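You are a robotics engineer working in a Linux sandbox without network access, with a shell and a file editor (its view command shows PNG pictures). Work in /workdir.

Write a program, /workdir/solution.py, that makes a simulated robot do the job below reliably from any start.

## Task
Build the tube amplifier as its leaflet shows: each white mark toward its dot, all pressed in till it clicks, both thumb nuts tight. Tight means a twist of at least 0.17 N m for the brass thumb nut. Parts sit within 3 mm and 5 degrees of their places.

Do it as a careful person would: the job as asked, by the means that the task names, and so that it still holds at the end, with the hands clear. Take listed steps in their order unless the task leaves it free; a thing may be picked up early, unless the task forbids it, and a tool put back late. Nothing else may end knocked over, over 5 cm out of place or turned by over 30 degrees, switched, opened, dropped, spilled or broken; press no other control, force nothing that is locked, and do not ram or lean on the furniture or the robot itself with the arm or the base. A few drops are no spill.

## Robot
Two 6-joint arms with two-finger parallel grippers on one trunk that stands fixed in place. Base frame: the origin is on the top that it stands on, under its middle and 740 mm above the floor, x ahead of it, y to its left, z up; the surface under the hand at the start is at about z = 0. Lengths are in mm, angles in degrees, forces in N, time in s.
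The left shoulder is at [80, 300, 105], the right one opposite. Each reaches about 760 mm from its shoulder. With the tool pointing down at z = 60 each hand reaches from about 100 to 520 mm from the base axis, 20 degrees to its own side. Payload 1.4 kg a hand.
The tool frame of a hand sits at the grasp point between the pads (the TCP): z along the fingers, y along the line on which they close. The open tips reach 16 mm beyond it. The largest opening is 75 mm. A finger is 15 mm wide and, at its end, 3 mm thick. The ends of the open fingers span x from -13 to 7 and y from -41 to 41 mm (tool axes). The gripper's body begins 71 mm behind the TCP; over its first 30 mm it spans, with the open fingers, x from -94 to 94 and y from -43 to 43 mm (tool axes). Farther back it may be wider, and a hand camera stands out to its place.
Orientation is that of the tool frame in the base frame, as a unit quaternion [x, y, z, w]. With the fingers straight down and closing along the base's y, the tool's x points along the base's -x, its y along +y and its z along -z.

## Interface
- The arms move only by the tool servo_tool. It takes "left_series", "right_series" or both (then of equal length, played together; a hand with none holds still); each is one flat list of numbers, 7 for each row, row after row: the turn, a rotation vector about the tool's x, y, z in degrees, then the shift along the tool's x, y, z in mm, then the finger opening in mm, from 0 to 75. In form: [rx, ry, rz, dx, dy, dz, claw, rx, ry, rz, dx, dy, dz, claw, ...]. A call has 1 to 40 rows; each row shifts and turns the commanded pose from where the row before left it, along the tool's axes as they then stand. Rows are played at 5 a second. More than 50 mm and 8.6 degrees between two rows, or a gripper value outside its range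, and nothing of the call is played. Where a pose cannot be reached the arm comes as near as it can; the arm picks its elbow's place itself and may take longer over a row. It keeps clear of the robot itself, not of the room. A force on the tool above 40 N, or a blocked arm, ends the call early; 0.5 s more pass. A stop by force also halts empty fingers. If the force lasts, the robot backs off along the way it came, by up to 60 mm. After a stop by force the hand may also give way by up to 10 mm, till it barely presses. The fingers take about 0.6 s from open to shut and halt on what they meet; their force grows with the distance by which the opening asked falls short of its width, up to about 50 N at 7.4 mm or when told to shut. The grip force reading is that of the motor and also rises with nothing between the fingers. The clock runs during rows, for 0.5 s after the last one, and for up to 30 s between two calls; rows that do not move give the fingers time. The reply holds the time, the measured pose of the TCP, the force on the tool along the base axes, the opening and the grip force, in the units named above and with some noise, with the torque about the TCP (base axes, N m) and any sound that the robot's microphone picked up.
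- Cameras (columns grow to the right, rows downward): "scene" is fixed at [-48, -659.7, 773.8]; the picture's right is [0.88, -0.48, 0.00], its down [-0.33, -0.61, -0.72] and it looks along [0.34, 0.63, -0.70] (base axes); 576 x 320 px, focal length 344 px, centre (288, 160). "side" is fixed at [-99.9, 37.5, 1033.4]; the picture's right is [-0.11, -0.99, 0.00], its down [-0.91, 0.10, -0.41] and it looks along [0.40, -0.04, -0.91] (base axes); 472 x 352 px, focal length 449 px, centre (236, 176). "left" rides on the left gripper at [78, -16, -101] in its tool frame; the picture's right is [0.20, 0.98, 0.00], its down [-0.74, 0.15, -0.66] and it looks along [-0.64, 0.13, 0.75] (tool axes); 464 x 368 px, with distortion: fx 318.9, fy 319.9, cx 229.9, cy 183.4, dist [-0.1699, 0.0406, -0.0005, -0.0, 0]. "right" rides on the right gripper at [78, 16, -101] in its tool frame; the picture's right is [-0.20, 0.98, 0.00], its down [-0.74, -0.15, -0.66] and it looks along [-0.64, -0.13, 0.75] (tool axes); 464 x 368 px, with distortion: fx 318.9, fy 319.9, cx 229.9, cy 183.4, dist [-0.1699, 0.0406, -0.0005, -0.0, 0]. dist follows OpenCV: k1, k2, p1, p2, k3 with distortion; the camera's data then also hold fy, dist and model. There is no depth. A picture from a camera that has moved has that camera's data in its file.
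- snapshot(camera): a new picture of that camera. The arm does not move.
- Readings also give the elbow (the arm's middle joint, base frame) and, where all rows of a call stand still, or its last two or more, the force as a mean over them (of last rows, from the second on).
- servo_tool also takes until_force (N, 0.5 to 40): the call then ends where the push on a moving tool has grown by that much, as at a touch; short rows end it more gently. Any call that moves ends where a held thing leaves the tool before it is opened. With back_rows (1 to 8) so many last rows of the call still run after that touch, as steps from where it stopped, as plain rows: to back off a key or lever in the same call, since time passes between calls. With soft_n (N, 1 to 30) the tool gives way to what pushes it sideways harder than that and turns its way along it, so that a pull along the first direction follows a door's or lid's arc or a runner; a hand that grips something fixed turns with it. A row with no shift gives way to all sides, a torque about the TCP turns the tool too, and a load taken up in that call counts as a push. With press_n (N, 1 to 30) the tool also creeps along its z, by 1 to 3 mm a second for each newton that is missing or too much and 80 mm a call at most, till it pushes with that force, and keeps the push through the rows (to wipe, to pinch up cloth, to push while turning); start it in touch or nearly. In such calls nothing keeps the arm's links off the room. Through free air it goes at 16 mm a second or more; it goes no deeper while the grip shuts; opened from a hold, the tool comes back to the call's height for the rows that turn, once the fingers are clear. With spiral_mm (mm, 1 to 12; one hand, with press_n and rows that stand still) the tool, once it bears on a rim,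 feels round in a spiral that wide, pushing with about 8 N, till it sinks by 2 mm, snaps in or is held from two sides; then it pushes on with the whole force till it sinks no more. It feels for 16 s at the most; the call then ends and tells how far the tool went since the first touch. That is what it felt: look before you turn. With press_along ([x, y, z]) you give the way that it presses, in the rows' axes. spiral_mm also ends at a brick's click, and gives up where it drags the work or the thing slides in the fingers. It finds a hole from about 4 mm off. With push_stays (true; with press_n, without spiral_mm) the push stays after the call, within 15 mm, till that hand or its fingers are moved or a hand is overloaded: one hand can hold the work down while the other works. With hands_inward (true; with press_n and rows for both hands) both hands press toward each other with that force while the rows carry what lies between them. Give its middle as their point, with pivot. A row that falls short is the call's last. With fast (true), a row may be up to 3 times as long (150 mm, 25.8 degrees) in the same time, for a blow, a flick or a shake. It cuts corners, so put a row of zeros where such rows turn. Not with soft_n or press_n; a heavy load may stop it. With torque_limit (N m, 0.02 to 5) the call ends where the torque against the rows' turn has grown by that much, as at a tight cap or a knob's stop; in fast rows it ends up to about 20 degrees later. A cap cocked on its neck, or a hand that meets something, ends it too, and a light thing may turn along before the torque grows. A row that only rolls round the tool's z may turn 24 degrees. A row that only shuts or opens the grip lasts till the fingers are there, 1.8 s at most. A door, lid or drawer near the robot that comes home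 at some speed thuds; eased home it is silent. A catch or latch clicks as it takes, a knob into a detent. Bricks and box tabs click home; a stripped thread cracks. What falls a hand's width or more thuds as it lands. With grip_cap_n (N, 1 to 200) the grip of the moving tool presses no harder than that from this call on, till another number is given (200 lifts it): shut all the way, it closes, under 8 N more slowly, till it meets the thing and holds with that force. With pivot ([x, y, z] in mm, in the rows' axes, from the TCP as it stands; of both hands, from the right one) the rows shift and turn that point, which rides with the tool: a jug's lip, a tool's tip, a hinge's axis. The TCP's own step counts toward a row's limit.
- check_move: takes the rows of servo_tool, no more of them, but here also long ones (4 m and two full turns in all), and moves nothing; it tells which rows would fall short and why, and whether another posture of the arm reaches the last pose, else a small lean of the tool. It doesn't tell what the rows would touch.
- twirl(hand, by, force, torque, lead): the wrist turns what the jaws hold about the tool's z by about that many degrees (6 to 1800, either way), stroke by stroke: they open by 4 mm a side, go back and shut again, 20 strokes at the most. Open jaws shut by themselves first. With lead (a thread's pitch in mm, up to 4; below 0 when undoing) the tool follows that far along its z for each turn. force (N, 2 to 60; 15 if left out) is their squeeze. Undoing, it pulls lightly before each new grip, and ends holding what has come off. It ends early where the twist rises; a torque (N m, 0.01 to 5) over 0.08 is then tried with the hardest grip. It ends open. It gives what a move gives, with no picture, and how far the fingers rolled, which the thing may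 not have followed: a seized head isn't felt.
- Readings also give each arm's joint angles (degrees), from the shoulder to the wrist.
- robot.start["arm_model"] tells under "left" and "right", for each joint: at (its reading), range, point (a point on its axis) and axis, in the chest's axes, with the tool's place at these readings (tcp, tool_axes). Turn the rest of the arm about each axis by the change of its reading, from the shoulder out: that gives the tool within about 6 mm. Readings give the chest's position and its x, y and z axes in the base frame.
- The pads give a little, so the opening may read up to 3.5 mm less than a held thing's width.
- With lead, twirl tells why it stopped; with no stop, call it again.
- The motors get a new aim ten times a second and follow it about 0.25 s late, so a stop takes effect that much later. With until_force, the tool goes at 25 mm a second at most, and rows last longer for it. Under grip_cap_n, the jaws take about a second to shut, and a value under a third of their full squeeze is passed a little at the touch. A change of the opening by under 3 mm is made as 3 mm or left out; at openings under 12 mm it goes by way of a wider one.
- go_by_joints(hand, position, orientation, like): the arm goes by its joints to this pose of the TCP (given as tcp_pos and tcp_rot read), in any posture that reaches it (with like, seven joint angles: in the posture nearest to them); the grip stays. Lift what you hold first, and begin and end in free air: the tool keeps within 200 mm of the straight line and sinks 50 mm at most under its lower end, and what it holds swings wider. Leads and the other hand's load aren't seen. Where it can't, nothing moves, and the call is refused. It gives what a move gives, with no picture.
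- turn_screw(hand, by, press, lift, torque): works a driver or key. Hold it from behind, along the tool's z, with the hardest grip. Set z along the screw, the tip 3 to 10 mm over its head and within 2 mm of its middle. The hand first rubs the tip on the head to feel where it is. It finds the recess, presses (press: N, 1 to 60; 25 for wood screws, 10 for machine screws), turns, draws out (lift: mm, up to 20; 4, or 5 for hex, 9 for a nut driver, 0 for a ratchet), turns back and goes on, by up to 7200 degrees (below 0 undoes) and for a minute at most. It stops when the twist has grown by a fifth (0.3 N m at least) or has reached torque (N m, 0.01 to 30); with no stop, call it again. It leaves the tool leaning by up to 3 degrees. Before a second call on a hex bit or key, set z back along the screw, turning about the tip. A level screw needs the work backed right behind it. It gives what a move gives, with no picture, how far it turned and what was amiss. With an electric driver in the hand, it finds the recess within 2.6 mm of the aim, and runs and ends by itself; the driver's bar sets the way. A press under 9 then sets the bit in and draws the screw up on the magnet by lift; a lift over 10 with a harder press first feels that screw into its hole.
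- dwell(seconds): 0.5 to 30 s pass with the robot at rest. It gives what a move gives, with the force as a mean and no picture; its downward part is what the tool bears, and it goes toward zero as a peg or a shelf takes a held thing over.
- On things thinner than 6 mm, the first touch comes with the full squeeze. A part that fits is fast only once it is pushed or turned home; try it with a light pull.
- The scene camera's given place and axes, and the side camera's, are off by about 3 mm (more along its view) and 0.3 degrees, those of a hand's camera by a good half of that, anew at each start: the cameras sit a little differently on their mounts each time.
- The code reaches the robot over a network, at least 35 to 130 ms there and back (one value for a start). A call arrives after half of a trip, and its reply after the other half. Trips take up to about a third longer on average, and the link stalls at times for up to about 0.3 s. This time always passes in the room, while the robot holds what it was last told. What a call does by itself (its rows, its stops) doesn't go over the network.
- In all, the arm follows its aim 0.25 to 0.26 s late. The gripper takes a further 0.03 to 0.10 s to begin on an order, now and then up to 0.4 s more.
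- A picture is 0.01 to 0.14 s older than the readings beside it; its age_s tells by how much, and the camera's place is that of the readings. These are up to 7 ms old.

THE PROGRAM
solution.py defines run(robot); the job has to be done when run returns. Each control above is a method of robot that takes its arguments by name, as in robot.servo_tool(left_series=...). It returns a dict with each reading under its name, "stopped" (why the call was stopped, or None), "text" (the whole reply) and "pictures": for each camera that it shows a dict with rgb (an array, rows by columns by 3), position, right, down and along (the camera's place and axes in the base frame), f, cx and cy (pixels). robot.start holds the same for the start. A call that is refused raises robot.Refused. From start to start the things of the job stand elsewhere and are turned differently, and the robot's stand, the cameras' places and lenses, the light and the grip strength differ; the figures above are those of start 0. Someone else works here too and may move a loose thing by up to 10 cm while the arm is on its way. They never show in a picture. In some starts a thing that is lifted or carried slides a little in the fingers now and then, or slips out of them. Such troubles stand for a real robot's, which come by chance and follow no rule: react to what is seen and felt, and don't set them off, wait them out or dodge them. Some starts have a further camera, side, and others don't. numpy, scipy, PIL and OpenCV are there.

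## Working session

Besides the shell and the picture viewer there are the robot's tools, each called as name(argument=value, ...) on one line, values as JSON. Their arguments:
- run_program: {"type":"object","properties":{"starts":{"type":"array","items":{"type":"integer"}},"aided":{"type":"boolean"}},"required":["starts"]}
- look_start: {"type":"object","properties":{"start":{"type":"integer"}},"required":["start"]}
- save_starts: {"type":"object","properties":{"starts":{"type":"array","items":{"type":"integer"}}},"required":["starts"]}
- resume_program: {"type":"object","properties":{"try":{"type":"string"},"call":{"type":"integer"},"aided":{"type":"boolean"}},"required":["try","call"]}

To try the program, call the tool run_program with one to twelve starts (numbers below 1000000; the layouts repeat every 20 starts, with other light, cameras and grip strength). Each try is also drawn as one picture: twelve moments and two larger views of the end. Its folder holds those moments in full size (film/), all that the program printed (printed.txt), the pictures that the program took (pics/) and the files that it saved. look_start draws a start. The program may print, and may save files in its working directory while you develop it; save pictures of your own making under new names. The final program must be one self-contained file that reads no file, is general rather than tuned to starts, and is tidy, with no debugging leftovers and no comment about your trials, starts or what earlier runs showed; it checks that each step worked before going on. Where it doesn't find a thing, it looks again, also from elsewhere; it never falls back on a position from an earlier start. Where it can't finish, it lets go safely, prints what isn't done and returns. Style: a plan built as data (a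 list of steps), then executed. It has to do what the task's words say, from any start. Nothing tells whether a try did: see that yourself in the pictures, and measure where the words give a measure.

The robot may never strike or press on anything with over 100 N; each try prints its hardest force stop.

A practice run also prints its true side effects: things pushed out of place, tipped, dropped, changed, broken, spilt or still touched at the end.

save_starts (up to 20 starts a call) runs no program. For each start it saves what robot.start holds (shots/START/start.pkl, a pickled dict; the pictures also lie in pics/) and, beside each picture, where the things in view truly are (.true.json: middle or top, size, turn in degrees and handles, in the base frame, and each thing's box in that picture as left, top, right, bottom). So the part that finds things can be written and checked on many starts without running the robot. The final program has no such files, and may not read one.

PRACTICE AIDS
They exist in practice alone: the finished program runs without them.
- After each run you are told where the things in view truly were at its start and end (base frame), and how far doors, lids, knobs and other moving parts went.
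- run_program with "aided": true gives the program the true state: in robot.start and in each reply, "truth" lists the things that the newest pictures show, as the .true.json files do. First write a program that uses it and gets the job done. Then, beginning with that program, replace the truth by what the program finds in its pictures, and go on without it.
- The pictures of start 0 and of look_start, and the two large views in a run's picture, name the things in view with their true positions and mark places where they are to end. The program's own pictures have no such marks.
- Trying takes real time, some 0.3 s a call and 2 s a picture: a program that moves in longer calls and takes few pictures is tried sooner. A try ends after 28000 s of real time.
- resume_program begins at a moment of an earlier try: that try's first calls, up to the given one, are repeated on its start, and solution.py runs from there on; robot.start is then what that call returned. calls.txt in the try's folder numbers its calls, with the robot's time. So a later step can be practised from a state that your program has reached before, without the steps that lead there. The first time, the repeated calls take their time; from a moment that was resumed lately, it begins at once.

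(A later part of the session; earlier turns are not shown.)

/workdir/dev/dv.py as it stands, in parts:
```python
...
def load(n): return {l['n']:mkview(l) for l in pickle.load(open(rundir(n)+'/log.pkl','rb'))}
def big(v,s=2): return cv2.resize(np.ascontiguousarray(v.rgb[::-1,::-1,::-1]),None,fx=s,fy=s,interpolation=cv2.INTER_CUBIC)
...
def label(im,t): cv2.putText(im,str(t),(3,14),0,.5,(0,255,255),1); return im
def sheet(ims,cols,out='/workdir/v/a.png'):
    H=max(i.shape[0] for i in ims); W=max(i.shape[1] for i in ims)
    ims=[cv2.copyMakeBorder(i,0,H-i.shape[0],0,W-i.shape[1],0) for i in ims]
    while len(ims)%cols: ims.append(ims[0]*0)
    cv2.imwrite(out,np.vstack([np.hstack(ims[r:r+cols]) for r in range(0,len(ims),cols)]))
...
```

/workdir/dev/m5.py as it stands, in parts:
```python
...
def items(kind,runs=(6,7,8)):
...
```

```bash
cd /workdir; cat src/c_view.py src/d_chassis.py
```

```text
# ---------------------------------------------------------------- pictures and outlines

def picture_pose(picture):
    axes = np.array([picture["right"], picture["down"], picture["along"]]).T
    return frame(picture["position"], Rotation.from_matrix(axes).as_matrix())


# A finger's corners in the tool's frame: x, distance outward from its pad, z.
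FINGER = np.array([(7, 0, 16), (7, 3, 16), (-3, 0, 16), (-3, 3, 16), (7, 0, -20), (7, 10, -20),
                   (-38, 0, -20), (-38, 10, -20), (7, 17, -40), (-58, 17, -40), (-58, 0, -40),
                   (7, 0, -68), (7, 29, -68), (-92, 0, -68), (-92, 36, -62)], float)
RAIL_Z = -68.0


class View:
    """One picture with its camera."""

    def __init__(self, picture):
        self.rgb = np.asarray(picture["rgb"])
        self.image = cv2.GaussianBlur(self.rgb.astype(np.float32), (0, 0), 0.8)
        self.focal = np.array([picture["f"], picture.get("fy", picture["f"])])
        self.centre = np.array([picture["cx"], picture["cy"]])
        self.dist = np.array(picture.get("dist", np.zeros(5)), float)
        self.pose = picture_pose(picture)
        self.hand = self.joints = self.opening = self.reading = self.mount = None
        self.free = None

    @property
    def eye(self):
        return self.pose[:3, 3]

    @property
    def tool(self):
        return self.pose @ inverse(self.mount)

    def bend(self, flat):
        k1, k2, p1, p2, k3 = self.dist
        x, y = flat[..., 0], flat[..., 1]
        r2 = x * x + y * y
        skew = np.stack([2 * p1 * x * y + p2 * (r2 + 2 * x * x),
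                         p1 * (r2 + 2 * y * y) + 2 * p2 * x * y], -1)
        return (1 + r2 * (k1 + r2 * (k2 + r2 * k3)))[..., None], skew

    def pixels(self, points, pose=None):
        pose = self.pose if pose is None else pose
        local = (np.asarray(points, float) - pose[:3, 3]) @ pose[:3, :3]
        flat = np.clip(local[..., :2] / np.maximum(local[..., 2:], 1.0), -1.6, 1.6)
        scale, skew = self.bend(flat)
        return (flat * scale + skew) * self.focal + self.centre

    def rays(self, pixels):
        """Lines of sight in the camera's frame."""
        flat = bent = (np.asarray(pixels, float) - self.centre) / self.focal
        for _ in range(10):
            scale, skew = self.bend(flat)
            flat = (bent - skew) / scale
        return np.concatenate([flat, np.ones_like(flat[..., :1])], -1)

    def at_height(self, pixels, height):
        rays = self.rays(pixels) @ self.pose[:3, :3].T
        return self.eye + rays * (height - self.eye[2]) / np.minimum(rays[..., 2:], -1e-3)

    def finger_mask(self):
        """Which pixels show something else than the hand itself."""
        mask = np.ones(self.rgb.shape[:2], np.uint8)
        solids = [np.array([(x, y, z) for x in (-94, 7) for y in np.linspace(-75, 75, 13)
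                            for z in (RAIL_Z, -110)])]
        for side in (-1, 1):
            corners = (FINGER + [0, self.opening / 2, 0]) * [1, side, 1]
            solids += [corners[:8], corners[4:11], corners[[4, 6, 8, 9, 10, 11, 12, 13, 14]]]
        for solid in solids:
            hull = cv2.convexHull(np.round(self.pixels(solid, self.mount)).astype(np.int32))
            cv2.fillConvexPoly(mask, hull, 0)
        mask[[0, -1]] = mask[:, [0, -1]] = 0
        return cv2.erode(mask, np.ones((7, 7), np.uint8)) > 0

    def shows(self, pixels):
        if self.free is None:
            self.free = self.finger_mask()
        return lookup(self.free, pixels)

    def colours(self, pixels):
        flat = np.asarray(pixels, np.float32).reshape(-1, pixels.shape[-2], 2)
        colours = cv2.remap(self.image, flat, None, cv2.INTER_CUBIC, borderMode=cv2.BORDER_REPLICATE)
        return colours.reshape(*pixels.shape[:-1], 3)

    def edges(self, points, tangents, reach, pose=None):
        """The nearest strong edge across each outline point: its pixel, normal and strength."""
        start = self.pixels(points, pose)
        along = self.pixels(points + 0.2 * tangents, pose) - start
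        along /= np.linalg.norm(along, axis=1, keepdims=True) + 1e-9
        normal = along[:, ::-1] * [1, -1]
        steps = np.arange(-reach - 1.25, reach + 1.3, 0.25)
        line = start[:, None] + normal[:, None] * steps[:, None]
        profile = sum(self.colours(line + k * along[:, None]) for k in (-1.5, 0, 1.5)) / 3
        slope = np.linalg.norm(profile[:, 8:] - profile[:, :-8], axis=2)
        steps = steps[4:-4]
        peak = (slope[:, 1:-1] >= slope[:, :-2]) & (slope[:, 1:-1] >= slope[:, 2:])
        merit = peak * slope[:, 1:-1] / (1 + (steps[1:-1] / (0.7 * reach)) ** 2)
        best = merit.argmax(1)
        rows = np.arange(len(best))
        level = profile[rows, best + 5].mean(1)
        strength = peak[rows, best] * slope[rows, best + 1] / (12 + 0.12 * level)
        return start + normal * steps[best + 1, None], normal, strength


def lookup(table, pixels):
    """A table's entries at pixels; those outside get its border's."""
    x = np.clip(np.rint(pixels[..., 0]), 0, table.shape[1] - 1).astype(int)
    y = np.clip(np.rint(pixels[..., 1]), 0, table.shape[0] - 1).astype(int)
    return table[y, x]


def arc(centre, radius, middle=0.0, half=180.0, spacing=3.0):
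    """Points and tangents of a level arc."""
    count = max(4, int(np.radians(2 * half) * radius / spacing))
    turns = np.radians(middle + half * (2 * (np.arange(count) + 0.5) / count - 1))
    x, y, zero = np.cos(turns), np.sin(turns), np.zeros(count)
    return np.c_[centre[0] + radius * x, centre[1] + radius * y, centre[2] + zero, -y, x, zero]


def stroke(start, end, spacing=3.0):
    """Points and tangents of a straight line."""
    start, end = np.array(start, float), np.array(end, float)
    length = np.linalg.norm(end - start)
    count = max(1, int(length / spacing))
    points = start + (end - start) * ((np.arange(count) + 0.5) / count)[:, None]
    return np.c_[points, np.tile((end - start) / length, (count, 1))]


def flanks(eye, centre, radius, low, high, spacing=3.0):
    """The two sides of an upright cylinder as the eye sees them."""
    toward = eye[:2] - centre[:2]
    half = np.degrees(np.arccos(min(1.0, radius / np.linalg.norm(toward))))
    sides = [np.r_[centre[:2], 0] + turn(UP * (bearing(toward) + s * half))[:, 0] * radius
             for s in (-1, 1)]
    return np.vstack([stroke(side + UP * low, side + UP * high, spacing) for side in sides])


def near_rim(eye, centre, radius, half=80.0, spacing=3.0):
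    return arc(centre, radius, bearing(eye[:2] - centre[:2]), half, spacing)


def far_rim(eye, centre, radius, half=85.0, spacing=3.0):
    return arc(centre, radius, bearing(eye[:2] - centre[:2]) + 180, half, spacing)


def hidden(eye, points, pillars):
    """Which points lie behind upright cylinders (x, y, radius, low, high)."""
    covered = np.zeros(points.shape[:-1], bool)
    sight = points - eye
    square = (sight[..., :2] ** 2).sum(-1) + 1e-9
    for x, y, radius, low, high in pillars:
        nearest = sight[..., :2] @ ([x, y] - eye[:2]) / square
        spread = nearest ** 2 - (np.sum(([x, y] - eye[:2]) ** 2) - radius ** 2) / square
        half = np.sqrt(np.maximum(spread, 0))
        enter, leave = np.maximum(nearest - half, 0), np.minimum(nearest + half, 1)
        first, last = eye[2] + sight[..., 2] * enter, eye[2] + sight[..., 2] * leave
        covered |= ((leave > enter) & (np.minimum(first, last) < high)
                    & (np.maximum(first, last) > low))
    return covered


@dataclass
class Fit:
    pose: np.ndarray
    support: float = 0.0
    count: int = 0
    weight: np.ndarray = None


def fit_outline(view, pose, outline, spread, reaches, pillars=(), spots=None, prior=None):
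    """Moves a thing from pose till its outline lies on the picture's edges.

    outline(eye) gives points and tangents in the thing's frame. spread tells how far the thing
    may lie from the prior pose: six deviations, or a whitening matrix. spots pairs points of
    the thing with the pixels that may show them.
    """
    prior = pose if prior is None else prior
    whiten = np.diag(1 / np.asarray(spread, float)) if np.ndim(spread) == 1 else spread
    marks, blobs = spots if spots and len(spots[1]) else (np.zeros((0, 3)), np.zeros((1, 2)))
    fit = Fit(pose)
    for reach in reaches:
        shape = outline(carry(inverse(fit.pose), view.eye))
        points = carry(fit.pose, shape[:, :3])
        seen = view.shows(view.pixels(points)) & ~hidden(view.eye, points, pillars)
        if seen.sum() < 8:
            return Fit(pose)
        found, normal, strength = view.edges(points[seen], shape[seen, 3:] @ fit.pose[:3, :3].T,
                                             reach)
        trust = np.clip(strength - 0.3, 0, 1)
        apart = np.linalg.norm(view.pixels(carry(fit.pose, marks))[:, None] - blobs, axis=2)
        close = apart.min(1) < 1.5 * reach
        model = np.vstack([shape[seen, :3], marks[close], marks[close]])
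        found = np.vstack([found] + [blobs[apart.argmin(1)[close]]] * 2)
        normal = np.vstack([normal, np.repeat(np.eye(2), close.sum(), 0)])
        trust = np.r_[trust, np.full(2 * close.sum(), 10.0)]

        def misses(moved):
            return ((view.pixels(carry(moved, model)) - found) * normal).sum(1)

        steps = np.eye(6) * 0.01
        slopes = np.array([misses(nudged(fit.pose, step)) for step in steps]).T
        slopes = (slopes - misses(fit.pose)[:, None]) / 0.01
        for _ in range(5):
            miss = misses(fit.pose)
            weights = trust / (1 + (miss / (0.25 * reach)) ** 2) / (0.4 + 0.2 * reach) ** 2
            fit.weight = slopes.T @ (slopes * weights[:, None])
            pull = slopes.T @ (weights * miss) + whiten.T @ whiten @ gap(prior, fit.pose)
            fit.pose = nudged(fit.pose, -np.linalg.solve(fit.weight + whiten.T @ whiten, pull))
        on_edge = (np.abs(misses(fit.pose)) < 1.0) & (trust > 0.2)
        fit.count = int(on_edge.sum())
        fit.support = float(on_edge.mean())
    return fit


def white_dots(view):
    """The pixels of small white spots on a reddish ground."""
    light = view.image.min(2)
    ground = cv2.morphologyEx(light, cv2.MORPH_OPEN,
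                              cv2.getStructuringElement(cv2.MORPH_ELLIPSE, (25, 25)))
    ground = np.minimum(ground, cv2.medianBlur(light.astype(np.uint8), 31))
    peak = cv2.dilate(light, np.ones((5, 5), np.uint8))
    bright = (light > (peak + ground) / 2) & (peak > 1.5 * ground + 20)
    dots = []
    for x, y, w, h, area in cv2.connectedComponentsWithStats(bright.astype(np.uint8))[2][1:]:
        window = np.s_[y - 3:y + h + 3, x - 3:x + w + 3]
        if (not 8 <= area <= 450 or area < 0.58 * w * h or max(w, h) > 2.4 * min(w, h)
                or min(x, y) < 3 or light[window].shape != (h + 6, w + 6)):
            continue
        patch = view.image[window]
        ring = np.r_[patch[0], patch[-1], patch[:, 0], patch[:, -1]]
        around, top = np.median(ring, 0), light[window].max()
        if (around[0] < 1.1 * around[1]
                or np.percentile(ring.min(1), 92) > 0.7 * around.min() + 0.3 * top):
            continue
        mass = np.clip((light[window] - around.min()) / (top - around.min()) * 2.5 - 0.75, 0, 1)
        rows, columns = np.mgrid[window]
        dots.append([(mass * columns).sum() / mass.sum(), (mass * rows).sum() / mass.sum()])
    return np.array(dots).reshape(-1, 2)


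# ---------------------------------------------------------------- the chassis

# The kit's measures. The chassis' frame lies on its top at the middle socket, x to the rear.
MAT_Z, RACK_Z, DECK_Z = 9.0, 25.5, 61.0
DOTS = np.array([(32, 115, 0), (39, 40, 0), (39, -40, 0), (32, -115, 0), (-21, 65, 0), (-21, 0, 0),
                 (-21, -65, 0), (-42.5, 125, 0), (-42.5, -125, 0)], float)
SOCKETS = [(60, 115), (60, 40), (60, -40), (60, -115), (0, 65), (0, 0), (0, -65)]
COLLARS = [(-61.3, 56), (-61.3, 0), (-61.3, -56)]
SHAFTS = [(-63, 125), (-63, -125)]
POSTS = [(0, 125), (0, -125)]
SOCKET_R, SOCKET_Z = 16.75, 14.6
FLANGE_R, FLANGE_Z, COLLAR_R, COLLAR_Z = 16.05, 6.6, 11.3, 18.9
POST_R, POST_Z, STUD_R, STUD_Z = 6.8, 110.0, 3.0, 125.0


def chassis_outline(eye, covered=()):
    """The edges of the sockets, collars and posts; covered names those that hold a part."""
    shapes = []
    for socket in SOCKETS:
        shapes += [near_rim(eye, np.r_[socket, 0], SOCKET_R, 70),
                   flanks(eye, np.array(socket), SOCKET_R, 2, SOCKET_Z - 2)]
        if socket not in covered:
            shapes.append(far_rim(eye, np.r_[socket, SOCKET_Z], SOCKET_R))
    shapes += [near_rim(eye, np.r_[collar, FLANGE_Z], FLANGE_R, 100) for collar in COLLARS]
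    shapes += [flanks(eye, np.array(post), POST_R, 8, POST_Z - 5, 8) for post in POSTS]
    return np.vstack(shapes)


def chassis_guesses(view, dots):
    """Poses of the chassis that put three or more of its dots on dots in the picture."""
    flat = view.at_height(dots, DECK_Z)
    near = np.linalg.norm(flat - view.eye, axis=1) < 480
    dots, seen, known = dots[near], flat[near, :2] @ [1, 1j], DOTS[:, :2] @ [1, 1j]
    matches = {}
    for i, j in itertools.combinations(range(len(seen)), 2):
        for a, b in itertools.permutations(range(len(known)), 2):
            factor = (seen[i] - seen[j]) / (known[a] - known[b])
            if abs(abs(factor) - 1) > 0.3 or abs(np.angle(factor, deg=True)) > 50:
                continue
            origin = seen[i] - factor * known[a]
            apart = np.abs((known * factor + origin)[:, None] - seen)
            pairs = tuple((k, apart[k].argmin()) for k in np.flatnonzero(apart.min(1) < 11))
            if len(pairs) >= 3:
                matches[pairs] = upright([origin.real, origin.imag, DECK_Z],
                                         np.angle(factor, deg=True))
    guesses = []
    for pairs in sorted(matches, key=len, reverse=True)[:25]:
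        marks, blobs = (list(indices) for indices in zip(*pairs))

        def misses(step):
            moved = view.pixels(carry(nudged(matches[pairs], step), DOTS[marks]))
            return np.r_[(moved - dots[blobs]).ravel() / 0.5, step / [99, 99, 20, 4, 4, 99]]

        step = minimise(misses, np.zeros(6), 6, 1.0)
        pose = nudged(matches[pairs], step)
        apart = np.linalg.norm(view.pixels(carry(pose, DOTS))[:, None] - dots, axis=2).min(1)
        if tilt_of(pose) < 12:
            guesses.append(((apart < 1.5).sum() - np.abs(misses(step)).sum() / 50, pose))
    return [pose for _, pose in sorted(guesses, key=lambda guess: -guess[0])[:3]]


def find_chassis(view, pillars=(), covered=()):
    """The chassis' pose as this view has it, with no earlier knowledge; or None."""
    dots = white_dots(view)
    fits = [fit_outline(view, pose, lambda eye: chassis_outline(eye, covered),
                        [30, 30, 20, 4, 4, 10], (5, 3, 2), pillars, (DOTS, dots))
            for pose in chassis_guesses(view, dots)]
    fits = [fit for fit in fits if fit.support > 0.55 and fit.count > 70]
    return max(fits, key=lambda fit: fit.count, default=None)


def calibrate(arms, sightings):
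    """Fits the arms' error models and the chassis' pose to views of the chassis."""
    size = len(Chain.SPREAD)
    first = sightings[0][0].pose @ sightings[0][1]

    def misses(values):
        chassis = upright([*values[-3:-1], DECK_Z], values[-1])
        errors = dict(zip(HANDS, values[:-3].reshape(2, size)))
        parts = [errors[hand] / Chain.SPREAD for hand in HANDS]
        for view, seen in sightings:
            arm, error = arms[view.hand], errors[view.hand]
            camera = (arm.chain.correction(view.joints, error) @ view.reading
                      @ arm.chain.mount(arm.lens, error))
            parts.append(gap(camera, chassis @ inverse(seen)) / ([0.7] * 3 + [0.18] * 3))
        return np.concatenate(parts)

    start = np.r_[[*arms["left"].chain.errors, *arms["right"].chain.errors], first[:2, 3],
                  yaw_of(first)]
    values = minimise(misses, start)
    for hand, errors in zip(HANDS, values[:-3].reshape(2, size)):
        arms[hand].chain.errors = errors
    return upright([*values[-3:-1], DECK_Z], values[-1])
```

```bash
cd /workdir; cat dev/hooks.py dev/x0.py dev/x4.py dev/dv.py; ls dev runs
```

```text
# ---- development only
import pickle as _pickle, sys as _sys, time as _time
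np.set_printoptions(suppress=True, linewidth=220, precision=1)
_LOG = []
_OUT = [None]
def say(*a):
    if _OUT[0] is None: _OUT[0] = open('out.txt', 'w')
    print(*a, file=_OUT[0], flush=True)
class _Robot:
    def __init__(s, r): s.r = r; s.start = r.start; s.Refused = r.Refused; s.n = 0; s.truth = r.start.get('truth'); s.calls = open('io.txt', 'w')
    def __getattr__(s, name):
        f = getattr(s.r, name)
        def call(**k):
            r = f(**k); s.n += 1
            if r.get('truth'): s.truth = r['truth']
            h = 'left' if 'left_series' in k else 'right' if 'right_series' in k else k.get('hand')
            extra = [l for l in r['text'].split('\n') if not l.startswith(('left_', 'right_', 'chest', 't:', 'taken', 'left joints', 'right joints'))]
            if h and name != 'check_move':
                print(s.n, r['t'], name[:5], h, len(k.get(h + '_series', [])) // 7, {a: (np.round(np.array(b, float), 2).tolist()) for a, b in k.items() if 'series' not in a and a != 'hand'}, r[h + '_tcp_pos'], 'F', r[h + '_contact_force'], 'M', r[h + '_wrist_torque'], 'g', r[h + '_opening'], r[h + '_finger_force'], *extra, file=s.calls, flush=True)
            else: print(s.n, name, k.get('camera', ''), *extra, file=s.calls, flush=True)
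            return r
        return call
_look = Arm.look
def _look2(s):
    v = _look(s); v.n = s.robot.n
    _LOG.append(dict(n=v.n, hand=v.hand, joints=v.joints, opening=v.opening, reading=v.reading, mount=v.mount, pose=v.pose.copy(), rgb=v.rgb, truth=s.robot.truth, notes={}))
    v.log = _LOG[-1]
    return v
Arm.look = _look2
_run = run
def run(robot):
    t0 = _time.time(); r = _Robot(robot)
    try: _run(r)
    finally:
        _pickle.dump(_LOG, open('log.pkl', 'wb')); say('real', round(_time.time() - t0), 'calls', r.n)
def truth(robot, name, near):
    c = [t for t in robot.start['truth'] if t['name'].endswith(name)]
    t = min(c, key=lambda t: np.linalg.norm(np.array(t['centre'][:2]) - near)); return np.array(t['centre']), t['yaw'] + 90
def prepare(robot):
    arms = {h: Arm(robot, h) for h in HANDS}; S = []
    for a in arms.values():
        s = a.side; a.move(tool_pose([370, s * 296, 170], 0, 10), tool_pose([260, s * 290, 215], 0, 14))
    for a in arms.values():
        s = a.side
        for (x, y, z), yaw, lean in [((250, 60, 215), 10, 16), ((260, 20, 170), 0, 10), ((300, 10, 165), 50, 12), ((330, 20, 165), -20, 16), ((240, 100, 150), 30, 2), ((230, 200, 200), 45, 12)]:
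            a.move(tool_pose([x, s * y - 30, z], -s * yaw, lean), rest=1); v = a.look(); f = find_chassis(v)
            say(a.name, v.n, f and (f.count, round(f.support, 2), f.pose[:3, 3]))
            if f: S.append((v, inverse(v.pose) @ f.pose))
        a.move(tool_pose([250, s * 270, 210], 0, 14))
    C = calibrate(arms, S); say(C[:3, 3], yaw_of(C), *[a.chain.errors for a in arms.values()])
    G = np.array([gap(arms[v.hand].chain.correction(v.joints) @ v.reading @ arms[v.hand].chain.mount(arms[v.hand].lens), C @ inverse(s)) for v, s in S]); say(G)
    _pickle.dump((C, {h: a.chain.errors for h, a in arms.items()}), open('cal.pkl', 'wb'))
    return arms, C

def tr(robot, C, name, near):
    p, yaw = truth(robot, name, near); T = C @ inverse(upright([357, -30, 61], 0))
    return carry(T, [p[0], p[1], 0]), yaw + yaw_of(C)
def tsay(robot, name, near):
    robot.snapshot(camera='side')
    c = [t for t in robot.truth if t['name'].endswith(name)]
    if c: t = min(c, key=lambda t: np.linalg.norm(np.array(t['centre'][:2]) - near)); say('   truth', t['name'], t['centre'], t['yaw'], t['tilt'], t['foot_top_z'])
def track(a, C, covered=()):
    v = a.look(); f = fit_outline(v, C, lambda e: chassis_outline(e, covered), [2, 2, 1.5, .4, .4, .5], (8, 5, 3, 2), (), (DOTS, white_dots(v)))
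    return v, f
def revive(robot, run='007_start8'):
    class F: start = _pickle.load(open('/workdir/shots/8/start.pkl', 'rb'))
    C, E = _pickle.load(open('/workdir/runs/%s/cal.pkl' % run, 'rb')); arms = {}
    for h in HANDS:
        a = arms[h] = Arm(F, h); a.robot = robot; a.reply = robot.start; a.aim = a.reading; a.chain.errors = E[h]; a.claw = 0 if a.reply[h + '_finger_force'] > 5 else a.opening
    return arms, C
def show(a, t, name):
    r = a.reply; a.look(); c = [x for x in a.robot.truth if name in x['name'] and x['centre'][2] > 65]
    say(t, a.pose[:3, 3], round(lean_of(a.pose), 1), a.force, r['right_wrist_torque'], [l[:50] for l in r['text'].split('\n') if 'heard' in l or 'stopped' in l or 'since' in l], c and (c[0]['centre'], c[0]['tilt'], c[0]['foot_top_z']), 'aim-read', gap(a.reading, a.aim))

def loaded(a, aim, point, force):
    q = a.chain.solve(aim); P, J = a.chain.forward(q)
    torque = np.degrees(J[:3]).T @ force / 1000 + J[3:].T @ np.cross(point, force) / 1000
    return a.chain.forward(q + np.degrees(torque / [85, 85, 85, 11, 11, 11]))[0]
import pickle, glob, sys, time
from lib import *
np.set_printoptions(suppress=True,linewidth=220,precision=2)
PIC=dict(f=318.9,fy=319.9,cx=229.9,cy=183.4,dist=[-0.1699,0.0406,-0.0005,0,0],right=[1,0,0],down=[0,1,0],along=[0,0,1],position=[0,0,0])
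def rundir(n): return sorted(glob.glob('/workdir/runs/%03d_*'%int(n)))[0]
def mkview(l):
    v=View(dict(PIC,rgb=l['rgb']))
    for k in('n','hand','joints','opening','reading','mount','pose','truth','notes'): setattr(v,k,l[k])
    return v
def load(n): return {l['n']:mkview(l) for l in pickle.load(open(rundir(n)+'/log.pkl','rb'))}
def big(v,s=2): return cv2.resize(np.ascontiguousarray(v.rgb[::-1,::-1,::-1]),None,fx=s,fy=s,interpolation=cv2.INTER_CUBIC)
def dots(im,px,col=(0,255,255),r=1):
    s=im.shape[1]/464
    for u in px: cv2.circle(im,(int(((463.5-u[0])*s-.5)*16),int(((367.5-u[1])*s-.5)*16)),int(16*r),col,-1,cv2.LINE_AA,4)
    return im
def label(im,t): cv2.putText(im,str(t),(3,14),0,.5,(0,255,255),1); return im
def sheet(ims,cols,out='/workdir/v/a.png'):
    H=max(i.shape[0] for i in ims); W=max(i.shape[1] for i in ims)
    ims=[cv2.copyMakeBorder(i,0,H-i.shape[0],0,W-i.shape[1],0) for i in ims]
    while len(ims)%cols: ims.append(ims[0]*0)
    cv2.imwrite(out,np.vstack([np.hstack(ims[r:r+cols]) for r in range(0,len(ims),cols)]))
class FakeRobot:
    def __init__(s,n=0): s.start=pickle.load(open(f'/workdir/shots/{n}/start.pkl','rb'))
def shape_fit(items, outline, p0, free=None, reaches=(4,3,2,1.5,1.5), pose_spread=None, prior=None, verbose=True):
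    """items: list of [view, pose, group]; outline(p, eye) -> Nx6 in thing frame; p0 dict. pose_spread: 6 sigmas per group (None = fixed)."""
    from scipy.optimize import least_squares
    p=dict(p0); free=list(free or p0); groups=sorted({it[2] for it in items}) if pose_spread is not None else []
    x=np.r_[[p[k] for k in free],np.zeros(6*len(groups))]; x0=x.copy()
    def unpack(x): return dict(p,**dict(zip(free,x))),{g:x[len(free)+6*i:len(free)+6*i+6] for i,g in enumerate(groups)}
    def shape(q,d,it):
        P=nudged(it[1],d[it[2]]) if groups else it[1]
        s=outline(q,carry(inverse(P),it[0].eye)); return carry(P,s[:,:3]),s[:,3:]@P[:3,:3].T
    for reach in reaches:
        q,d=unpack(x); obs=[]
        for it in items:
            v=it[0]; pts,tan=shape(q,d,it); seen=v.shows(v.pixels(pts))
            if len(it)>3: seen&=~hidden(v.eye,pts,it[3])
            f,nrm,st=v.edges(pts,tan,reach); obs.append((f,nrm,np.clip(st-.3,0,1)*seen,pts))
        def res(x,raw=False):
            q,d=unpack(x); out=[]
            for it,(f,nrm,w,p0_) in zip(items,obs):
                pts=shape(q,d,it)[0]
                if len(pts)!=len(f): pts=p0_
                m=((it[0].pixels(pts)-f)*nrm).sum(1); out.append(m if raw else m*np.sqrt(w))
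            if raw: return out
            pr=[(x[i]-x0[i])/(prior or {}).get(k,5) for i,k in enumerate(free)]
            return np.concatenate(out+[np.array(pr)*.3]+[d[g]/pose_spread*.3 for g in groups])
        r=least_squares(res,x,loss='cauchy',f_scale=.25*reach,diff_step=None,max_nfev=8); x=r.x
    q,d=unpack(x); raw=res(x,True); good=[(abs(m)<1)&(o[2]>.2) for m,o in zip(raw,obs)]
    cov=np.linalg.pinv(r.jac.T@r.jac)*.09
    if verbose: print({k:(round(float(q[k]),2),round(float(np.sqrt(cov[i,i])),2)) for i,k in enumerate(free)},'rms %.2f'%np.sqrt(np.mean(np.concatenate([m[g] for m,g in zip(raw,good)])**2)),'good %.2f'%(sum(g.sum() for g in good)/sum(len(g) for g in good)))
    return q,d,[shape(q,d,it)[0] for it in items],good
def crop(v,pts,good=None,size=300,pad=1.25,txt=None):
    px=v.pixels(pts); c=(px.min(0)+px.max(0))/2; h=max(12,(px.max(0)-px.min(0)).max()*pad/2); s=size/2/h
    M=np.array([[-s,0,size/2+s*c[0]],[0,-s,size/2+s*c[1]]]); im=cv2.warpAffine(np.ascontiguousarray(v.rgb[...,::-1]),M,(size,size),flags=cv2.INTER_CUBIC)
    for i,u in enumerate(px@M[:,:2].T+M[:,2]):
        if good is not False: cv2.circle(im,(int(u[0]*16),int(u[1]*16)),20,(0,255,0) if good is None or good[i] else (255,0,255),-1,cv2.LINE_AA,4)
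    return label(im,v.n if txt is None else txt)
def N(c,r,n,mid=0,half=180):
    t=np.radians(mid+half*(2*(np.arange(n)+.5)/n-1)); x,y=np.cos(t),np.sin(t); return np.c_[c[0]+r*x,c[1]+r*y,c[2]+0*t,-y,x,0*t]
def NR(e,c,r,n,half=80): return N(c,r,n,bearing(e[:2]-np.array(c[:2])),half)
def FR(e,c,r,n,half=80): return N(c,r,n,bearing(e[:2]-np.array(c[:2]))+180,half)
def L(a,b,n):
    a,b=np.array(a,float),np.array(b,float); return np.c_[a+(b-a)*((np.arange(n)+.5)/n)[:,None],np.tile((b-a)/np.linalg.norm(b-a),(n,1))]
def FL(e,c,r,lo,hi,n):
    c=np.array(c[:2],float); t=e[:2]-c; h=np.degrees(np.arccos(min(1,r/np.linalg.norm(t)))); S=[np.r_[c,0]+turn(UP*(bearing(t)+s*h))[:,0]*r for s in(-1,1)]
    return np.vstack([L(s+UP*lo,s+UP*hi,n) for s in S])
def chassis_views(run,ns=None,covered=()):
    V=load(run); C=pickle.load(open(rundir(run)+'/cal.pkl','rb'))[0]; out=[]
    for n,v in V.items():
        if ns and n not in ns: continue
        f=find_chassis(v) if n<28 else fit_outline(v,C,lambda e:chassis_outline(e,covered),[2,2,1.5,.4,.4,.5],(8,5,3,2),(),(DOTS,white_dots(v)))
        if f and f.count>50: out.append([v,f.pose,n])
    return out
dev:
__pycache__
ba1.pkl
ba1.py
ba2.py
ba3.pkl
ba3.py
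ba4.py
ba5.py
cam.py
dv.py
edge0.py
ex.py
g1.py
hooks.py
k1.py
k2.py
kin.py
lib.py
m1.py
m2.py
m3.py
m4.py
m5.py
x0.py
x1.py
x2.py
x3.py
x4.py
x5.py
x6.py

runs:
002_start10
003_start0
004_start8
005_start8
006_start8
007_start8
008_start3
009_start8
010_start8
011_start8
012_start8
013_start8
014_start8
015_start8
016_start8
017_start8
```

```bash
cd /workdir; cat dev/m5.py; cat dev/x2.py; cat dev/x6.py; cat runs/008_start3/out.txt | head -50; cat runs/008_start3/io.txt | head -40 | cut -c1-200
```

```text
from dv import *
import itertools
NOM=dict(transformer=[(420,348,17),(420,-333,22)],cap=[(420,273,3),(420,-408,8)],red=[(420,198,-11),(420,-258,-6)],rect=[(345,-258,27)],small=[(345,198,0),(345,273,0),(345,-333,0)],shield=[(265,273,0),(265,198,0),(265,-333,0)],knob=[(265,348,-25),(265,-408,-20)],nut=[(265,-258,0),(205,-258,0)])
Z0=dict(transformer=25.5,cap=25.5,red=25.5,rect=25.5,small=9,shield=9,knob=9,nut=9)
H=dict(transformer=57,cap=61,red=80,rect=92,small=56,shield=53,knob=22,nut=12); RR=dict(transformer=28,cap=18,red=17,rect=17,small=11,shield=14,knob=15,nut=13)
def BOX(e,h,lo,hi,r):
    half=np.array([h-r,h-r,(hi-lo)/2-r]); c=np.array([0,0,(hi+lo)/2]); E=np.eye(3); o=[]
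    for ax in range(3):
        a,b=(ax+1)%3,(ax+2)%3
        for s,t in itertools.product((1,-1),repeat=2):
            m=c+s*half[a]*E[a]+t*half[b]*E[b]; f1=s*(e-m)[a]-r; f2=t*(e-m)[b]-r
            n=abs(f2)*s*E[a]+abs(f1)*t*E[b]; n/=np.linalg.norm(n)
            if f1*f2<0: o.append(L(m+r*n-half[ax]*E[ax],m+r*n+half[ax]*E[ax],10))
    return np.vstack(o)
def ST(x,w,z0,z1,n): return np.vstack([L((-x,s*w,z0+1.5),(-x,s*w,z1-1.5),n) for s in(1,-1)]+[L((-x,-1,z),(-x,1,z),2) for z in(z0,z1)])
def TM(z,x0,x1,w): return np.vstack([L((x0+1,s*w,z),(x1-1,s*w,z),4) for s in(1,-1)]+[L((x,-.5,z),(x,.5,z),1) for x in(x0,x1)])
O=(0,0)
def tube(p,e): return np.vstack([NR(e,(0,0,0.5),p['rb'],14,70),FL(e,O,p['rb'],3,17,5),ST(p['sx'],p['sw'],p['s0'],p['s1'],5),NR(e,(0,0,p['z1']),p['rm'],12,85),NR(e,(0,0,p['z2']),p['rm'],12,85),NR(e,(0,0,p['zg']),p['rg'],10,80),FL(e,O,p['rl'],30,p['z2']-3,6)])
M=dict(
 transformer=(lambda p,e:np.vstack([BOX(e,p['h'],0,p['top'],p['r']),ST(p['sx'],p['sw'],p['s0'],p['s1'],12),TM(p['top']+.3,p['t0'],p['t1'],p['tw'])]),dict(h=22.5,top=57.5,r=3.5,sx=23,sw=2.2,s0=2,s1=52,t0=-17,t1=-5,tw=2)),
 cap=(lambda p,e:np.vstack([NR(e,(0,0,.5),p['r']-.3,14,70),FL(e,O,p['r'],4,55,12),ST(p['sx'],p['sw'],p['s0'],p['s1'],12),N((0,0,p['top']),p['rd'],24)]),dict(r=17.3,top=61,rd=13.5,sx=17.5,sw=2.2,s0=2,s1=56)),
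 red=(tube,dict(rb=16.3,sx=16.6,sw=2.2,s0=1,s1=17.5,z1=28,rm=12.6,z2=62,zg=75,rg=10.5,rl=15)),
 rect=(tube,dict(rb=16.3,sx=16.6,sw=2.2,s0=1,s1=17.5,z1=28,rm=12.6,z2=74,zg=87,rg=10.5,rl=15)),
 small=(lambda p,e:np.vstack([NR(e,(0,0,p['z1']),p['rm'],10,85),NR(e,(0,0,p['z2']),p['rm'],10,85),NR(e,(0,0,p['zg']),p['rg'],10,80),FL(e,O,p['rl'],20,42,6)]),dict(z1=13,rm=8.3,z2=43,zg=53,rg=7.3,rl=10.2)),
 shield=(lambda p,e:np.vstack([NR(e,(0,0,0),p['r'],12,70),FL(e,O,p['r'],4,48,10),N((0,0,p['top']),p['rt'],24),N((0,0,p['top']),p['rh'],16)]),dict(r=13.8,top=53.2,rt=12.1,rh=6.6)),
 knob=(lambda p,e:np.vstack([NR(e,(0,0,0),p['rs'],14,75),FL(e,O,p['r'],8,18,4),N((0,0,p['top']),p['rt'],24),TM(p['top']+.3,p['t0'],p['t1'],p['tw'])]),dict(rs=14.5,r=13,top=21.3,rt=12.3,t0=1.5,t1=13.5,tw=1.1)),
 nut=(lambda p,e:np.vstack([NR(e,(0,0,0.5),p['r']-.3,12,70),FR(e,(0,0,p['top']-.4),p['r']-.3,14,80),N((0,0,p['top']),p['rh'],12)]),dict(r=12.3,top=11,rh=3.1)))
def items(kind,runs=(6,7,8)):
    I=[]
    for run in runs:
        V=load(run); C=pickle.load(open(rundir(run)+'/cal.pkl','rb'))[0]; T=C@inverse(upright([357,-30,61]))
        gone={k:n for k,n in zip(('transformer','cap','red','rect','small','shield','knob'),(39,79,118,155,191,228,261))} if run==7 else {}
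        for i,(x,y,w) in enumerate(NOM[kind]):
            P=T@upright([x,y,Z0[kind]],w)
            for n,v in V.items():
                if y<0 and n>gone.get(kind,1e9) or run==7 and (n<28 or v.hand=='left'): continue
                pil=[(*carry(T,[a,b,0])[:2],RR[k],0,Z0[k]+H[k]) for k in NOM for a,b,_ in NOM[k] if (a,b)!=(x,y) and not(b<0 and n>gone.get(k,1e9))]
                pts=carry(P,np.vstack([N((0,0,z),RR[kind]*.8,8) for z in(0,H[kind]/2,H[kind])])[:,:3])
                if (v.shows(v.pixels(pts))&~hidden(v.eye,pts,pil)).mean()>.85 and np.linalg.norm(v.eye-P[:3,3])<300 and (kind in('small','shield','nut','knob') or abs(wrap(bearing(carry(inverse(P),v.eye))-180))<65): I.append([v,P,(run,v.hand,i),pil])
    return I
if __name__=='__main__':
  ims=[]
  for kind in sys.argv[1:]:
    I=items(kind); f,p=M[kind]; print(kind,[(it[2][0],it[0].n) for it in I])
    for g in {it[2] for it in I}:
        J=[it for it in I if it[2]==g]; q,d,P,G=shape_fit(J,f,p,free=[list(p)[0]],prior={list(p)[0]:.001},reaches=(9,7,5,3),pose_spread=np.array([3,3,2,.5,.5,3]),verbose=False)
        for it in J: it[1]=nudged(it[1],d[g])
    for rep in range(2):
        q,d,P,G=shape_fit(I,f,p,reaches=(5,4,3,2),pose_spread=np.array([3,3,2,.5,.5,3]),verbose=False); p=q
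        for it in I: it[1]=nudged(it[1],d[it[2]])
    J=[[it[0],it[1],k,it[3]] for k,it in enumerate(I)]
    q,d,P,G=shape_fit(J,f,p,reaches=(2,1.5),pose_spread=np.array([.4,.4,.4,.3,.3,.5]))
    print(' z',[round(it[1][2,3],1) for it in I])
    o=np.argsort([np.linalg.norm(it[0].eye-it[1][:3,3]) for it in I])[:6]
    row=[crop(I[k][0],P[k],G[k],300,1.3) for k in o]; ims+=row+[row[0]*0]*(6-len(row))
  sheet(ims,6,'/workdir/v/%s.png'%('a' if sys.argv[1]=='transformer' else 'b'))
def run(robot):
    arms, C = prepare(robot); a = arms['right']; b = arms['left']
    jobs = [('transformer', (420, -333), 25.5, 44, 44, 16, (60, -115), 14.6, 13.5), ('capacitor', (420, -408), 25.5, 46, 34, 22, (60, -40), 14.6, 13.5), ('power tube', (420, -258), 25.5, 50, 30, 16, (0, -65), 14.6, 13.5), ('rectifier tube', (345, -258), 25.5, 60, 30, 20, (0, 0), 14.6, 13.5), ('small tube', (345, -333), 9, 40, 21, 10, (-61.3, -56), 19, 0), ('shield', (265, -333), 9, 40, 24, 10, (-61.3, -56), 66, 0), ('knob', (265, -408), 9, 21, 24, 8, (-63, -125), 22, 0)]
    b.move(tool_pose([230, 200, 210], -60, 35), tool_pose([210, 60, 190], -90, 50))
    for name, near, z0, gz, w, lean, sock, seat, spig in jobs:
        p, yaw = tr(robot, C, name, near); part = upright(p + UP * z0, yaw)
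        if name in ('small tube', 'shield'): part = upright(p + UP * z0, 0)
        G = tool_pose([0, 0, gz], 0, lean); g = part @ G
        a.claw = min(75, w + 24)
        a.move(tool_pose([300, near[1], 200], 0, 15), shifted(g, UP * max(60, 140 - g[2, 3])), shifted(g, UP * 35), rest=1); a.look()
        a.move(g, step=8); say(name, 'settle', a.settle(g)); a.look()
        a.fingers(0, 5); hold = inverse(a.pose) @ part; say(' closed', a.opening, a.reply['right_finger_force'], gap(g, a.pose)); a.look()
        a.move(shifted(g, UP * 25), step=5); a.move(shifted(g, UP * max(60, 140 - g[2, 3])), rest=1); a.look()
        a.move(tool_pose([270, -280, 215], 0, lean + 4), tool_pose([200, -110, 215], 0, lean + 4), rest=1); b.look(); a.look()
        H = upright([*sock, seat + spig + 6])
        tgt = C @ H @ inverse(hold)
        a.move(tool_pose([270, -90, 245], 0, 30), tool_pose([tgt[0, 3] - 15, tgt[1, 3], max(tgt[2, 3] + 25, 180 if seat < 20 else 160)], 0, lean + 9), tgt, rest=1)
        for i in range(2):
            v, f = track(a, C); tgt = f.pose @ H @ inverse(hold); say(' track', v.n, f.count, round(f.support, 2), gap(C, f.pose), 'miss', gap(v.tool, tgt)); a.settle(tgt)
        tsay(robot, name, carry(C, [*sock, 0])[:2]); a.look()
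        down = a.aim[:3, :3].T @ -UP; z = a.pose[2, 3]
        a.nudge([0, 0, -(spig + 6 if spig else 14)], step=2, until_force=8); say(' down', a.pose[2, 3] - z, a.force, a.reply['stopped']); a.look()
        a.play([], 10, press_n=25, press_along=down.tolist(), spiral_mm=4); say(' press', a.pose[2, 3] - z, a.force, a.reply['stopped']); a.look()
        tsay(robot, name, carry(C, [*sock, 0])[:2])
        a.fingers(w + 14, 3); a.look(); up = a.pose
        a.move(shifted(up, UP * 20), step=8); a.move(tool_pose([up[0, 3] - 15, up[1, 3], max(up[2, 3] + 55, 180)], 0, lean + 10), tool_pose([270, -90, 245], 0, 30), tool_pose([240, -200, 225], 0, 20))
        tsay(robot, name, carry(C, [*sock, 0])[:2])
def run(robot):
    arms, C = revive(robot); a = arms['right']; base = a.reading; down = a.reading[:3, :3] @ a.pose[:3, :3].T @ -UP
    last = 0; name = 'capac' if a.opening > 30 else 'shield'
    for f in (6, 12, 18, 22, 26, 30, 34, 38):
        a.play([loaded(a, base, down * 50, down * g) for g in np.arange(last + 2, f + 1, 2)], 1); last = f; show(a, f, name)
        if a.reply['stopped'] or a.reading[2, 3] < base[2, 3] - 20: break
    a.play([loaded(a, base, down * 50, down * g) for g in np.arange(last, -1, -4)], 1); show(a, 'off', name)
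    a.fingers(a.opening + 12, 3); show(a, 'open', name)
left 4 (283, 0.89, array([347.4, -83. ,  88.7]))
left 6 (245, 0.91, array([343.1, -80. ,  81.2]))
left 8 (268, 0.91, array([347.2, -78.3,  78.9]))
left 10 (170, 0.89, array([347.1, -73.7,  76.7]))
left 12 None
left 14 None
right 17 (305, 0.92, array([349.7, -40. ,  57.9]))
right 19 (274, 0.94, array([349.2, -37.9,  59. ]))
right 21 (257, 0.86, array([354.6, -38.7,  60. ]))
right 23 (239, 0.93, array([349.5, -42.6,  59.1]))
right 25 (182, 0.92, array([347.2, -37.3,  58.2]))
right 27 (195, 0.84, array([344.8, -38.1,  54.8]))
[338.9 -25.1  61. ] 3.2876554810886205 [-3.7  0.4  1.6  6.3 -0.5  0.7  0.2 -0.2 -0.   0.6  1.5  0.1  0.2 -0.4 -0.4  0.1  0.1  0. ] [ 2.6 -0.1 -0.2 -0.4 -0.2  2.3  0.2  0.1  0.3 -0.6 -1.5 -0.3  0.2  0.8 -0.5  0.  -0.1  0. ]
[[ 0.3  0.5  0.4 -0.1  0.1  0.1]
 [ 1.6 -0.1  0.5  0.2  0.1  0.2]
 [-0.8  0.4 -0.4  0.   0.  -0.1]
 [-0.9 -0.4 -0.5 -0.1 -0.2 -0.2]
 [-0.2  0.3  0.1  0.  -0.  -0.1]
 [ 1.1 -0.1 -0.2 -0.1  0.  -0.2]
 [-1.2 -0.3 -0.2 -0.2 -0.   0.1]
 [-0.6 -0.   0.1  0.1 -0.   0.1]
 [ 0.5  0.1 -0.3 -0.  -0.  -0. ]
 [ 0.2 -0.3  0.3  0.2 -0.1  0.1]]
['stopped', 'text', 't', 'left_tcp_pos', 'left_tcp_rot', 'left_contact_force', 'left_wrist_torque', 'left_opening', 'left_finger_force', 'left_joint angles', 'left_elbow', 'right_tcp_pos', 'right_tcp_rot', 'right_contact_force', 'right_wrist_torque', 'right_opening', 'right_finger_force', 'right_joint angles', 'right_elbow', 'chest position', 'chest axes', 'truth', 'pictures', 'arm_model']
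['stopped', 'text', 't', 'left_tcp_pos', 'left_tcp_rot', 'left_contact_force', 'left_wrist_torque', 'left_opening', 'left_finger_force', 'left_joint angles', 'left_elbow', 'right_tcp_pos', 'right_tcp_rot', 'right_contact_force', 'right_wrist_torque', 'right_opening', 'right_finger_force', 'right_joint angles', 'right_elbow', "right joints allow a turn about the tool's z of", 'chest position', 'chest axes', 'truth', 'pictures']
38 420 -300 -35 None
40 420 -300 0 None
42 420 -300 35 None
44 420 -400 -45 None
46 420 -400 0 None
48 420 -400 40 None
50 345 -300 -60 None
52 345 -300 50 None
55 265 -370 -60 None
57 265 -370 0 None
59 265 -370 60 None
61 235 -258 -60 None
63 235 -258 0 None
65 235 -258 45 None
68 420 310 -40 None
70 420 310 0 None
72 420 310 40 None
74 380 220 -10 None
76 380 220 45 None
78 345 240 -20 None
80 345 240 50 None
82 265 310 -60 None
84 265 310 0 None
86 265 310 60 None
88 265 230 -30 None
1 2.6 servo left 10 {} [262.0, 289.8, 215.4] F [1.3, 1.1, -1.0] M [-0.03, -0.05, -0.05] g 74.9 0.1
2 5.0 servo right 9 {} [261.7, -290.2, 214.8] F [-1.3, -0.9, -2.5] M [0.05, -0.08, 0.0] g 74.9 0.1
3 8.5 servo left 15 {} [258.4, 16.7, 217.3] F [-0.6, 1.6, -2.7] M [-0.27, -0.17, -0.02] g 74.9 0.0
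4 snapshot left
5 10.3 servo left 5 {} [270.5, -22.2, 171.2] F [-1.4, 2.1, -3.4] M [-0.21, -0.19, 0.02] g 74.9 0.0
6 snapshot left
7 13.1 servo left 10 {} [302.7, -23.9, 165.7] F [-1.0, 1.4, -2.6] M [-0.05, -0.07, 0.02] g 74.9 0.1
8 snapshot left
9 16.3 servo left 13 {} [346.1, -32.7, 167.2] F [-0.7, -0.5, -3.2] M [-0.39, -0.34, -0.04] g 74.9 0.1 left hand out of reach, approached as far as the arm can: row 12 (row 12: joint 4 at its end (1 is
10 snapshot left
11 19.0 servo left 10 {} [243.9, 73.0, 146.4] F [0.1, -1.8, 0.2] M [0.0, -0.08, 0.02] g 74.9 0.0
12 snapshot left
13 21.3 servo left 7 {} [238.4, 175.2, 197.0] F [-1.5, 0.5, -3.5] M [-0.02, -0.05, 0.0] g 74.9 0.1
14 snapshot left
15 23.6 servo left 8 {} [261.0, 274.0, 203.9] F [-0.7, 0.1, -1.7] M [0.02, 0.03, -0.03] g 74.9 0.0
16 26.6 servo right 12 {} [249.7, -90.8, 214.7] F [0.1, -0.3, -0.4] M [0.01, -0.03, -0.01] g 74.9 0.0
17 snapshot right
18 28.4 servo right 5 {} [259.5, -53.1, 170.2] F [-0.6, -0.8, -0.8] M [-0.05, 0.01, 0.0] g 74.9 0.0
19 snapshot right
20 31.2 servo right 10 {} [298.6, -41.1, 165.3] F [-1.5, -1.1, -1.8] M [-0.01, -0.04, -0.04] g 74.9 0.0
21 snapshot right
22 34.5 servo right 13 {} [328.8, -49.1, 166.1] F [-1.0, -0.8, 0.0] M [0.01, 0.01, 0.04] g 74.9 0.2
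23 snapshot right
24 37.3 servo right 10 {} [241.0, -130.6, 149.2] F [1.3, 1.2, 1.3] M [0.05, 0.01, 0.02] g 74.9 0.0
25 snapshot right
26 39.5 servo right 7 {} [230.0, -229.7, 197.3] F [0.3, 2.0, 1.0] M [-0.05, -0.01, -0.07] g 74.9 0.0
27 snapshot right
28 42.0 servo right 8 {} [248.4, -269.7, 208.2] F [0.8, 0.1, 2.3] M [0.03, 0.07, 0.03] g 74.9 0.0
29 43.5 servo left 3 {} [230.0, 261.7, 189.6] F [-1.7, 0.8, -2.5] M [0.02, -0.07, -0.01] g 74.9 0.1
30 snapshot left
31 46.0 servo left 9 {} [367.6, 246.9, 197.7] F [-1.7, 0.4, -1.9] M [0.0, 0.02, 0.05] g 74.9 0.0
32 snapshot left
33 47.0 servo right 6 {} [231.6, -291.7, 202.3] F [1.4, 1.1, 1.1] M [-0.01, -0.02, -0.01] g 74.9 0.1 right hand out of reach, approached as far as the arm can: row 2 (row 2: joint 4 at its end (1 is a
34 snapshot right
35 49.5 servo right 9 {} [366.4, -297.6, 225.0] F [-1.8, -0.2, -2.0] M [-0.02, 0.0, -0.02] g 74.9 0.0
36 snapshot right
37 51.6 servo right 7 {} [455.3, -271.7, 201.3] F [-1.2, -0.4, -0.6] M [0.04, -0.01, 0.03] g 74.9 0.2
38 snapshot right
39 53.7 servo right 7 {} [456.6, -272.5, 199.5] F [-0.9, -0.1, -0.7] M [0.01, -0.02, -0.05] g 74.9 0.0
40 snapshot right
```

View /workdir/start0/pics/000_side.png

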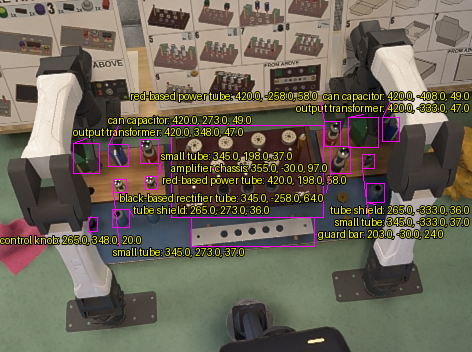

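View /workdir/start0/pics/000_scene.png

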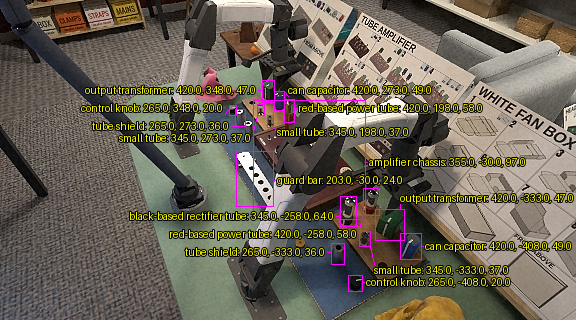

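```bash
cd /workdir/dev; cat > t1.py <<'E'
from dv import *
V=load(8)
sheet([label(big(V[n],1.5),n) for n in (30,32,34,36,12,27)],2)
E
python3 t1.py; python3 - <<'E'
import json,glob
for s in (0,5,11):
    t=json.load(open(glob.glob(f'/workdir/shots/{s}/pics/*scene.true.json')[0]))
    print(s, type(t))
    for x in (t if isinstance(t,list) else t.get('things',t)):
        print({k:v for k,v in x.items() if k not in('box','box_px')})
    break
E
```

```text
0 <class 'dict'>
{'name': 'amplifier chassis', 'centre': [355.0, -30.0, 97.0], 'size': [344.0, 194.0, 177.0], 'yaw': -90.0, 'tilt': 0, 'foot_top_z': [9.0, 186.0]}
{'name': 'guard bar', 'centre': [203.0, -30.0, 24.0], 'size': [284.0, 40.0, 5.0], 'yaw': -90.0, 'tilt': 0, 'foot_top_z': [21.0, 26.0]}
{'name': 'output transformer', 'centre': [420.0, 348.0, 47.0], 'size': [46.0, 46.0, 72.0], 'yaw': -73.0, 'tilt': 0, 'foot_top_z': [12.0, 83.0]}
{'name': 'can capacitor', 'centre': [420.0, 273.0, 49.0], 'size': [35.0, 35.0, 76.0], 'yaw': -87.0, 'tilt': 0, 'foot_top_z': [12.0, 87.0]}
{'name': 'red-based power tube', 'centre': [420.0, 198.0, 58.0], 'size': [33.0, 33.0, 94.0], 'yaw': -101.0, 'tilt': 0, 'foot_top_z': [12.0, 105.0]}
{'name': 'control knob', 'centre': [265.0, 348.0, 20.0], 'size': [28.0, 28.0, 22.0], 'yaw': -115.0, 'tilt': 0, 'foot_top_z': [9.0, 31.0]}
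{'name': 'output transformer', 'centre': [420.0, -333.0, 47.0], 'size': [46.0, 46.0, 72.0], 'yaw': -68.0, 'tilt': 0, 'foot_top_z': [12.0, 83.0]}
{'name': 'can capacitor', 'centre': [420.0, -408.0, 49.0], 'size': [35.0, 35.0, 76.0], 'yaw': -82.0, 'tilt': 0, 'foot_top_z': [12.0, 87.0]}
{'name': 'red-based power tube', 'centre': [420.0, -258.0, 58.0], 'size': [33.0, 33.0, 94.0], 'yaw': -96.0, 'tilt': 0, 'foot_top_z': [12.0, 105.0]}
{'name': 'control knob', 'centre': [265.0, -408.0, 20.0], 'size': [28.0, 28.0, 22.0], 'yaw': -110.0, 'tilt': 0, 'foot_top_z': [9.0, 31.0]}
{'name': 'black-based rectifier tube', 'centre': [345.0, -258.0, 64.0], 'size': [33.0, 33.0, 106.0], 'yaw': -63.0, 'tilt': 0, 'foot_top_z': [12.0, 117.0]}
{'name': 'small tube', 'centre': [345.0, 198.0, 37.0], 'size': [21.0, 21.0, 56.0], 'yaw': -77.0, 'tilt': 0, 'foot_top_z': [9.0, 65.0]}
{'name': 'tube shield', 'centre': [265.0, 273.0, 36.0], 'size': [28.0, 28.0, 53.0], 'yaw': -91.0, 'tilt': 0, 'foot_top_z': [9.0, 62.0]}
{'name': 'small tube', 'centre': [345.0, 273.0, 37.0], 'size': [21.0, 21.0, 56.0], 'yaw': -105.0, 'tilt': 0, 'foot_top_z': [9.0, 65.0]}
{'name': 'tube shield', 'centre': [265.0, -333.0, 36.0], 'size': [28.0, 28.0, 53.0], 'yaw': -119.0, 'tilt': 0, 'foot_top_z': [9.0, 62.0]}
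{'name': 'small tube', 'centre': [345.0, -333.0, 37.0], 'size': [21.0, 21.0, 56.0], 'yaw': -72.0, 'tilt': 0, 'foot_top_z': [9.0, 65.0]}
```

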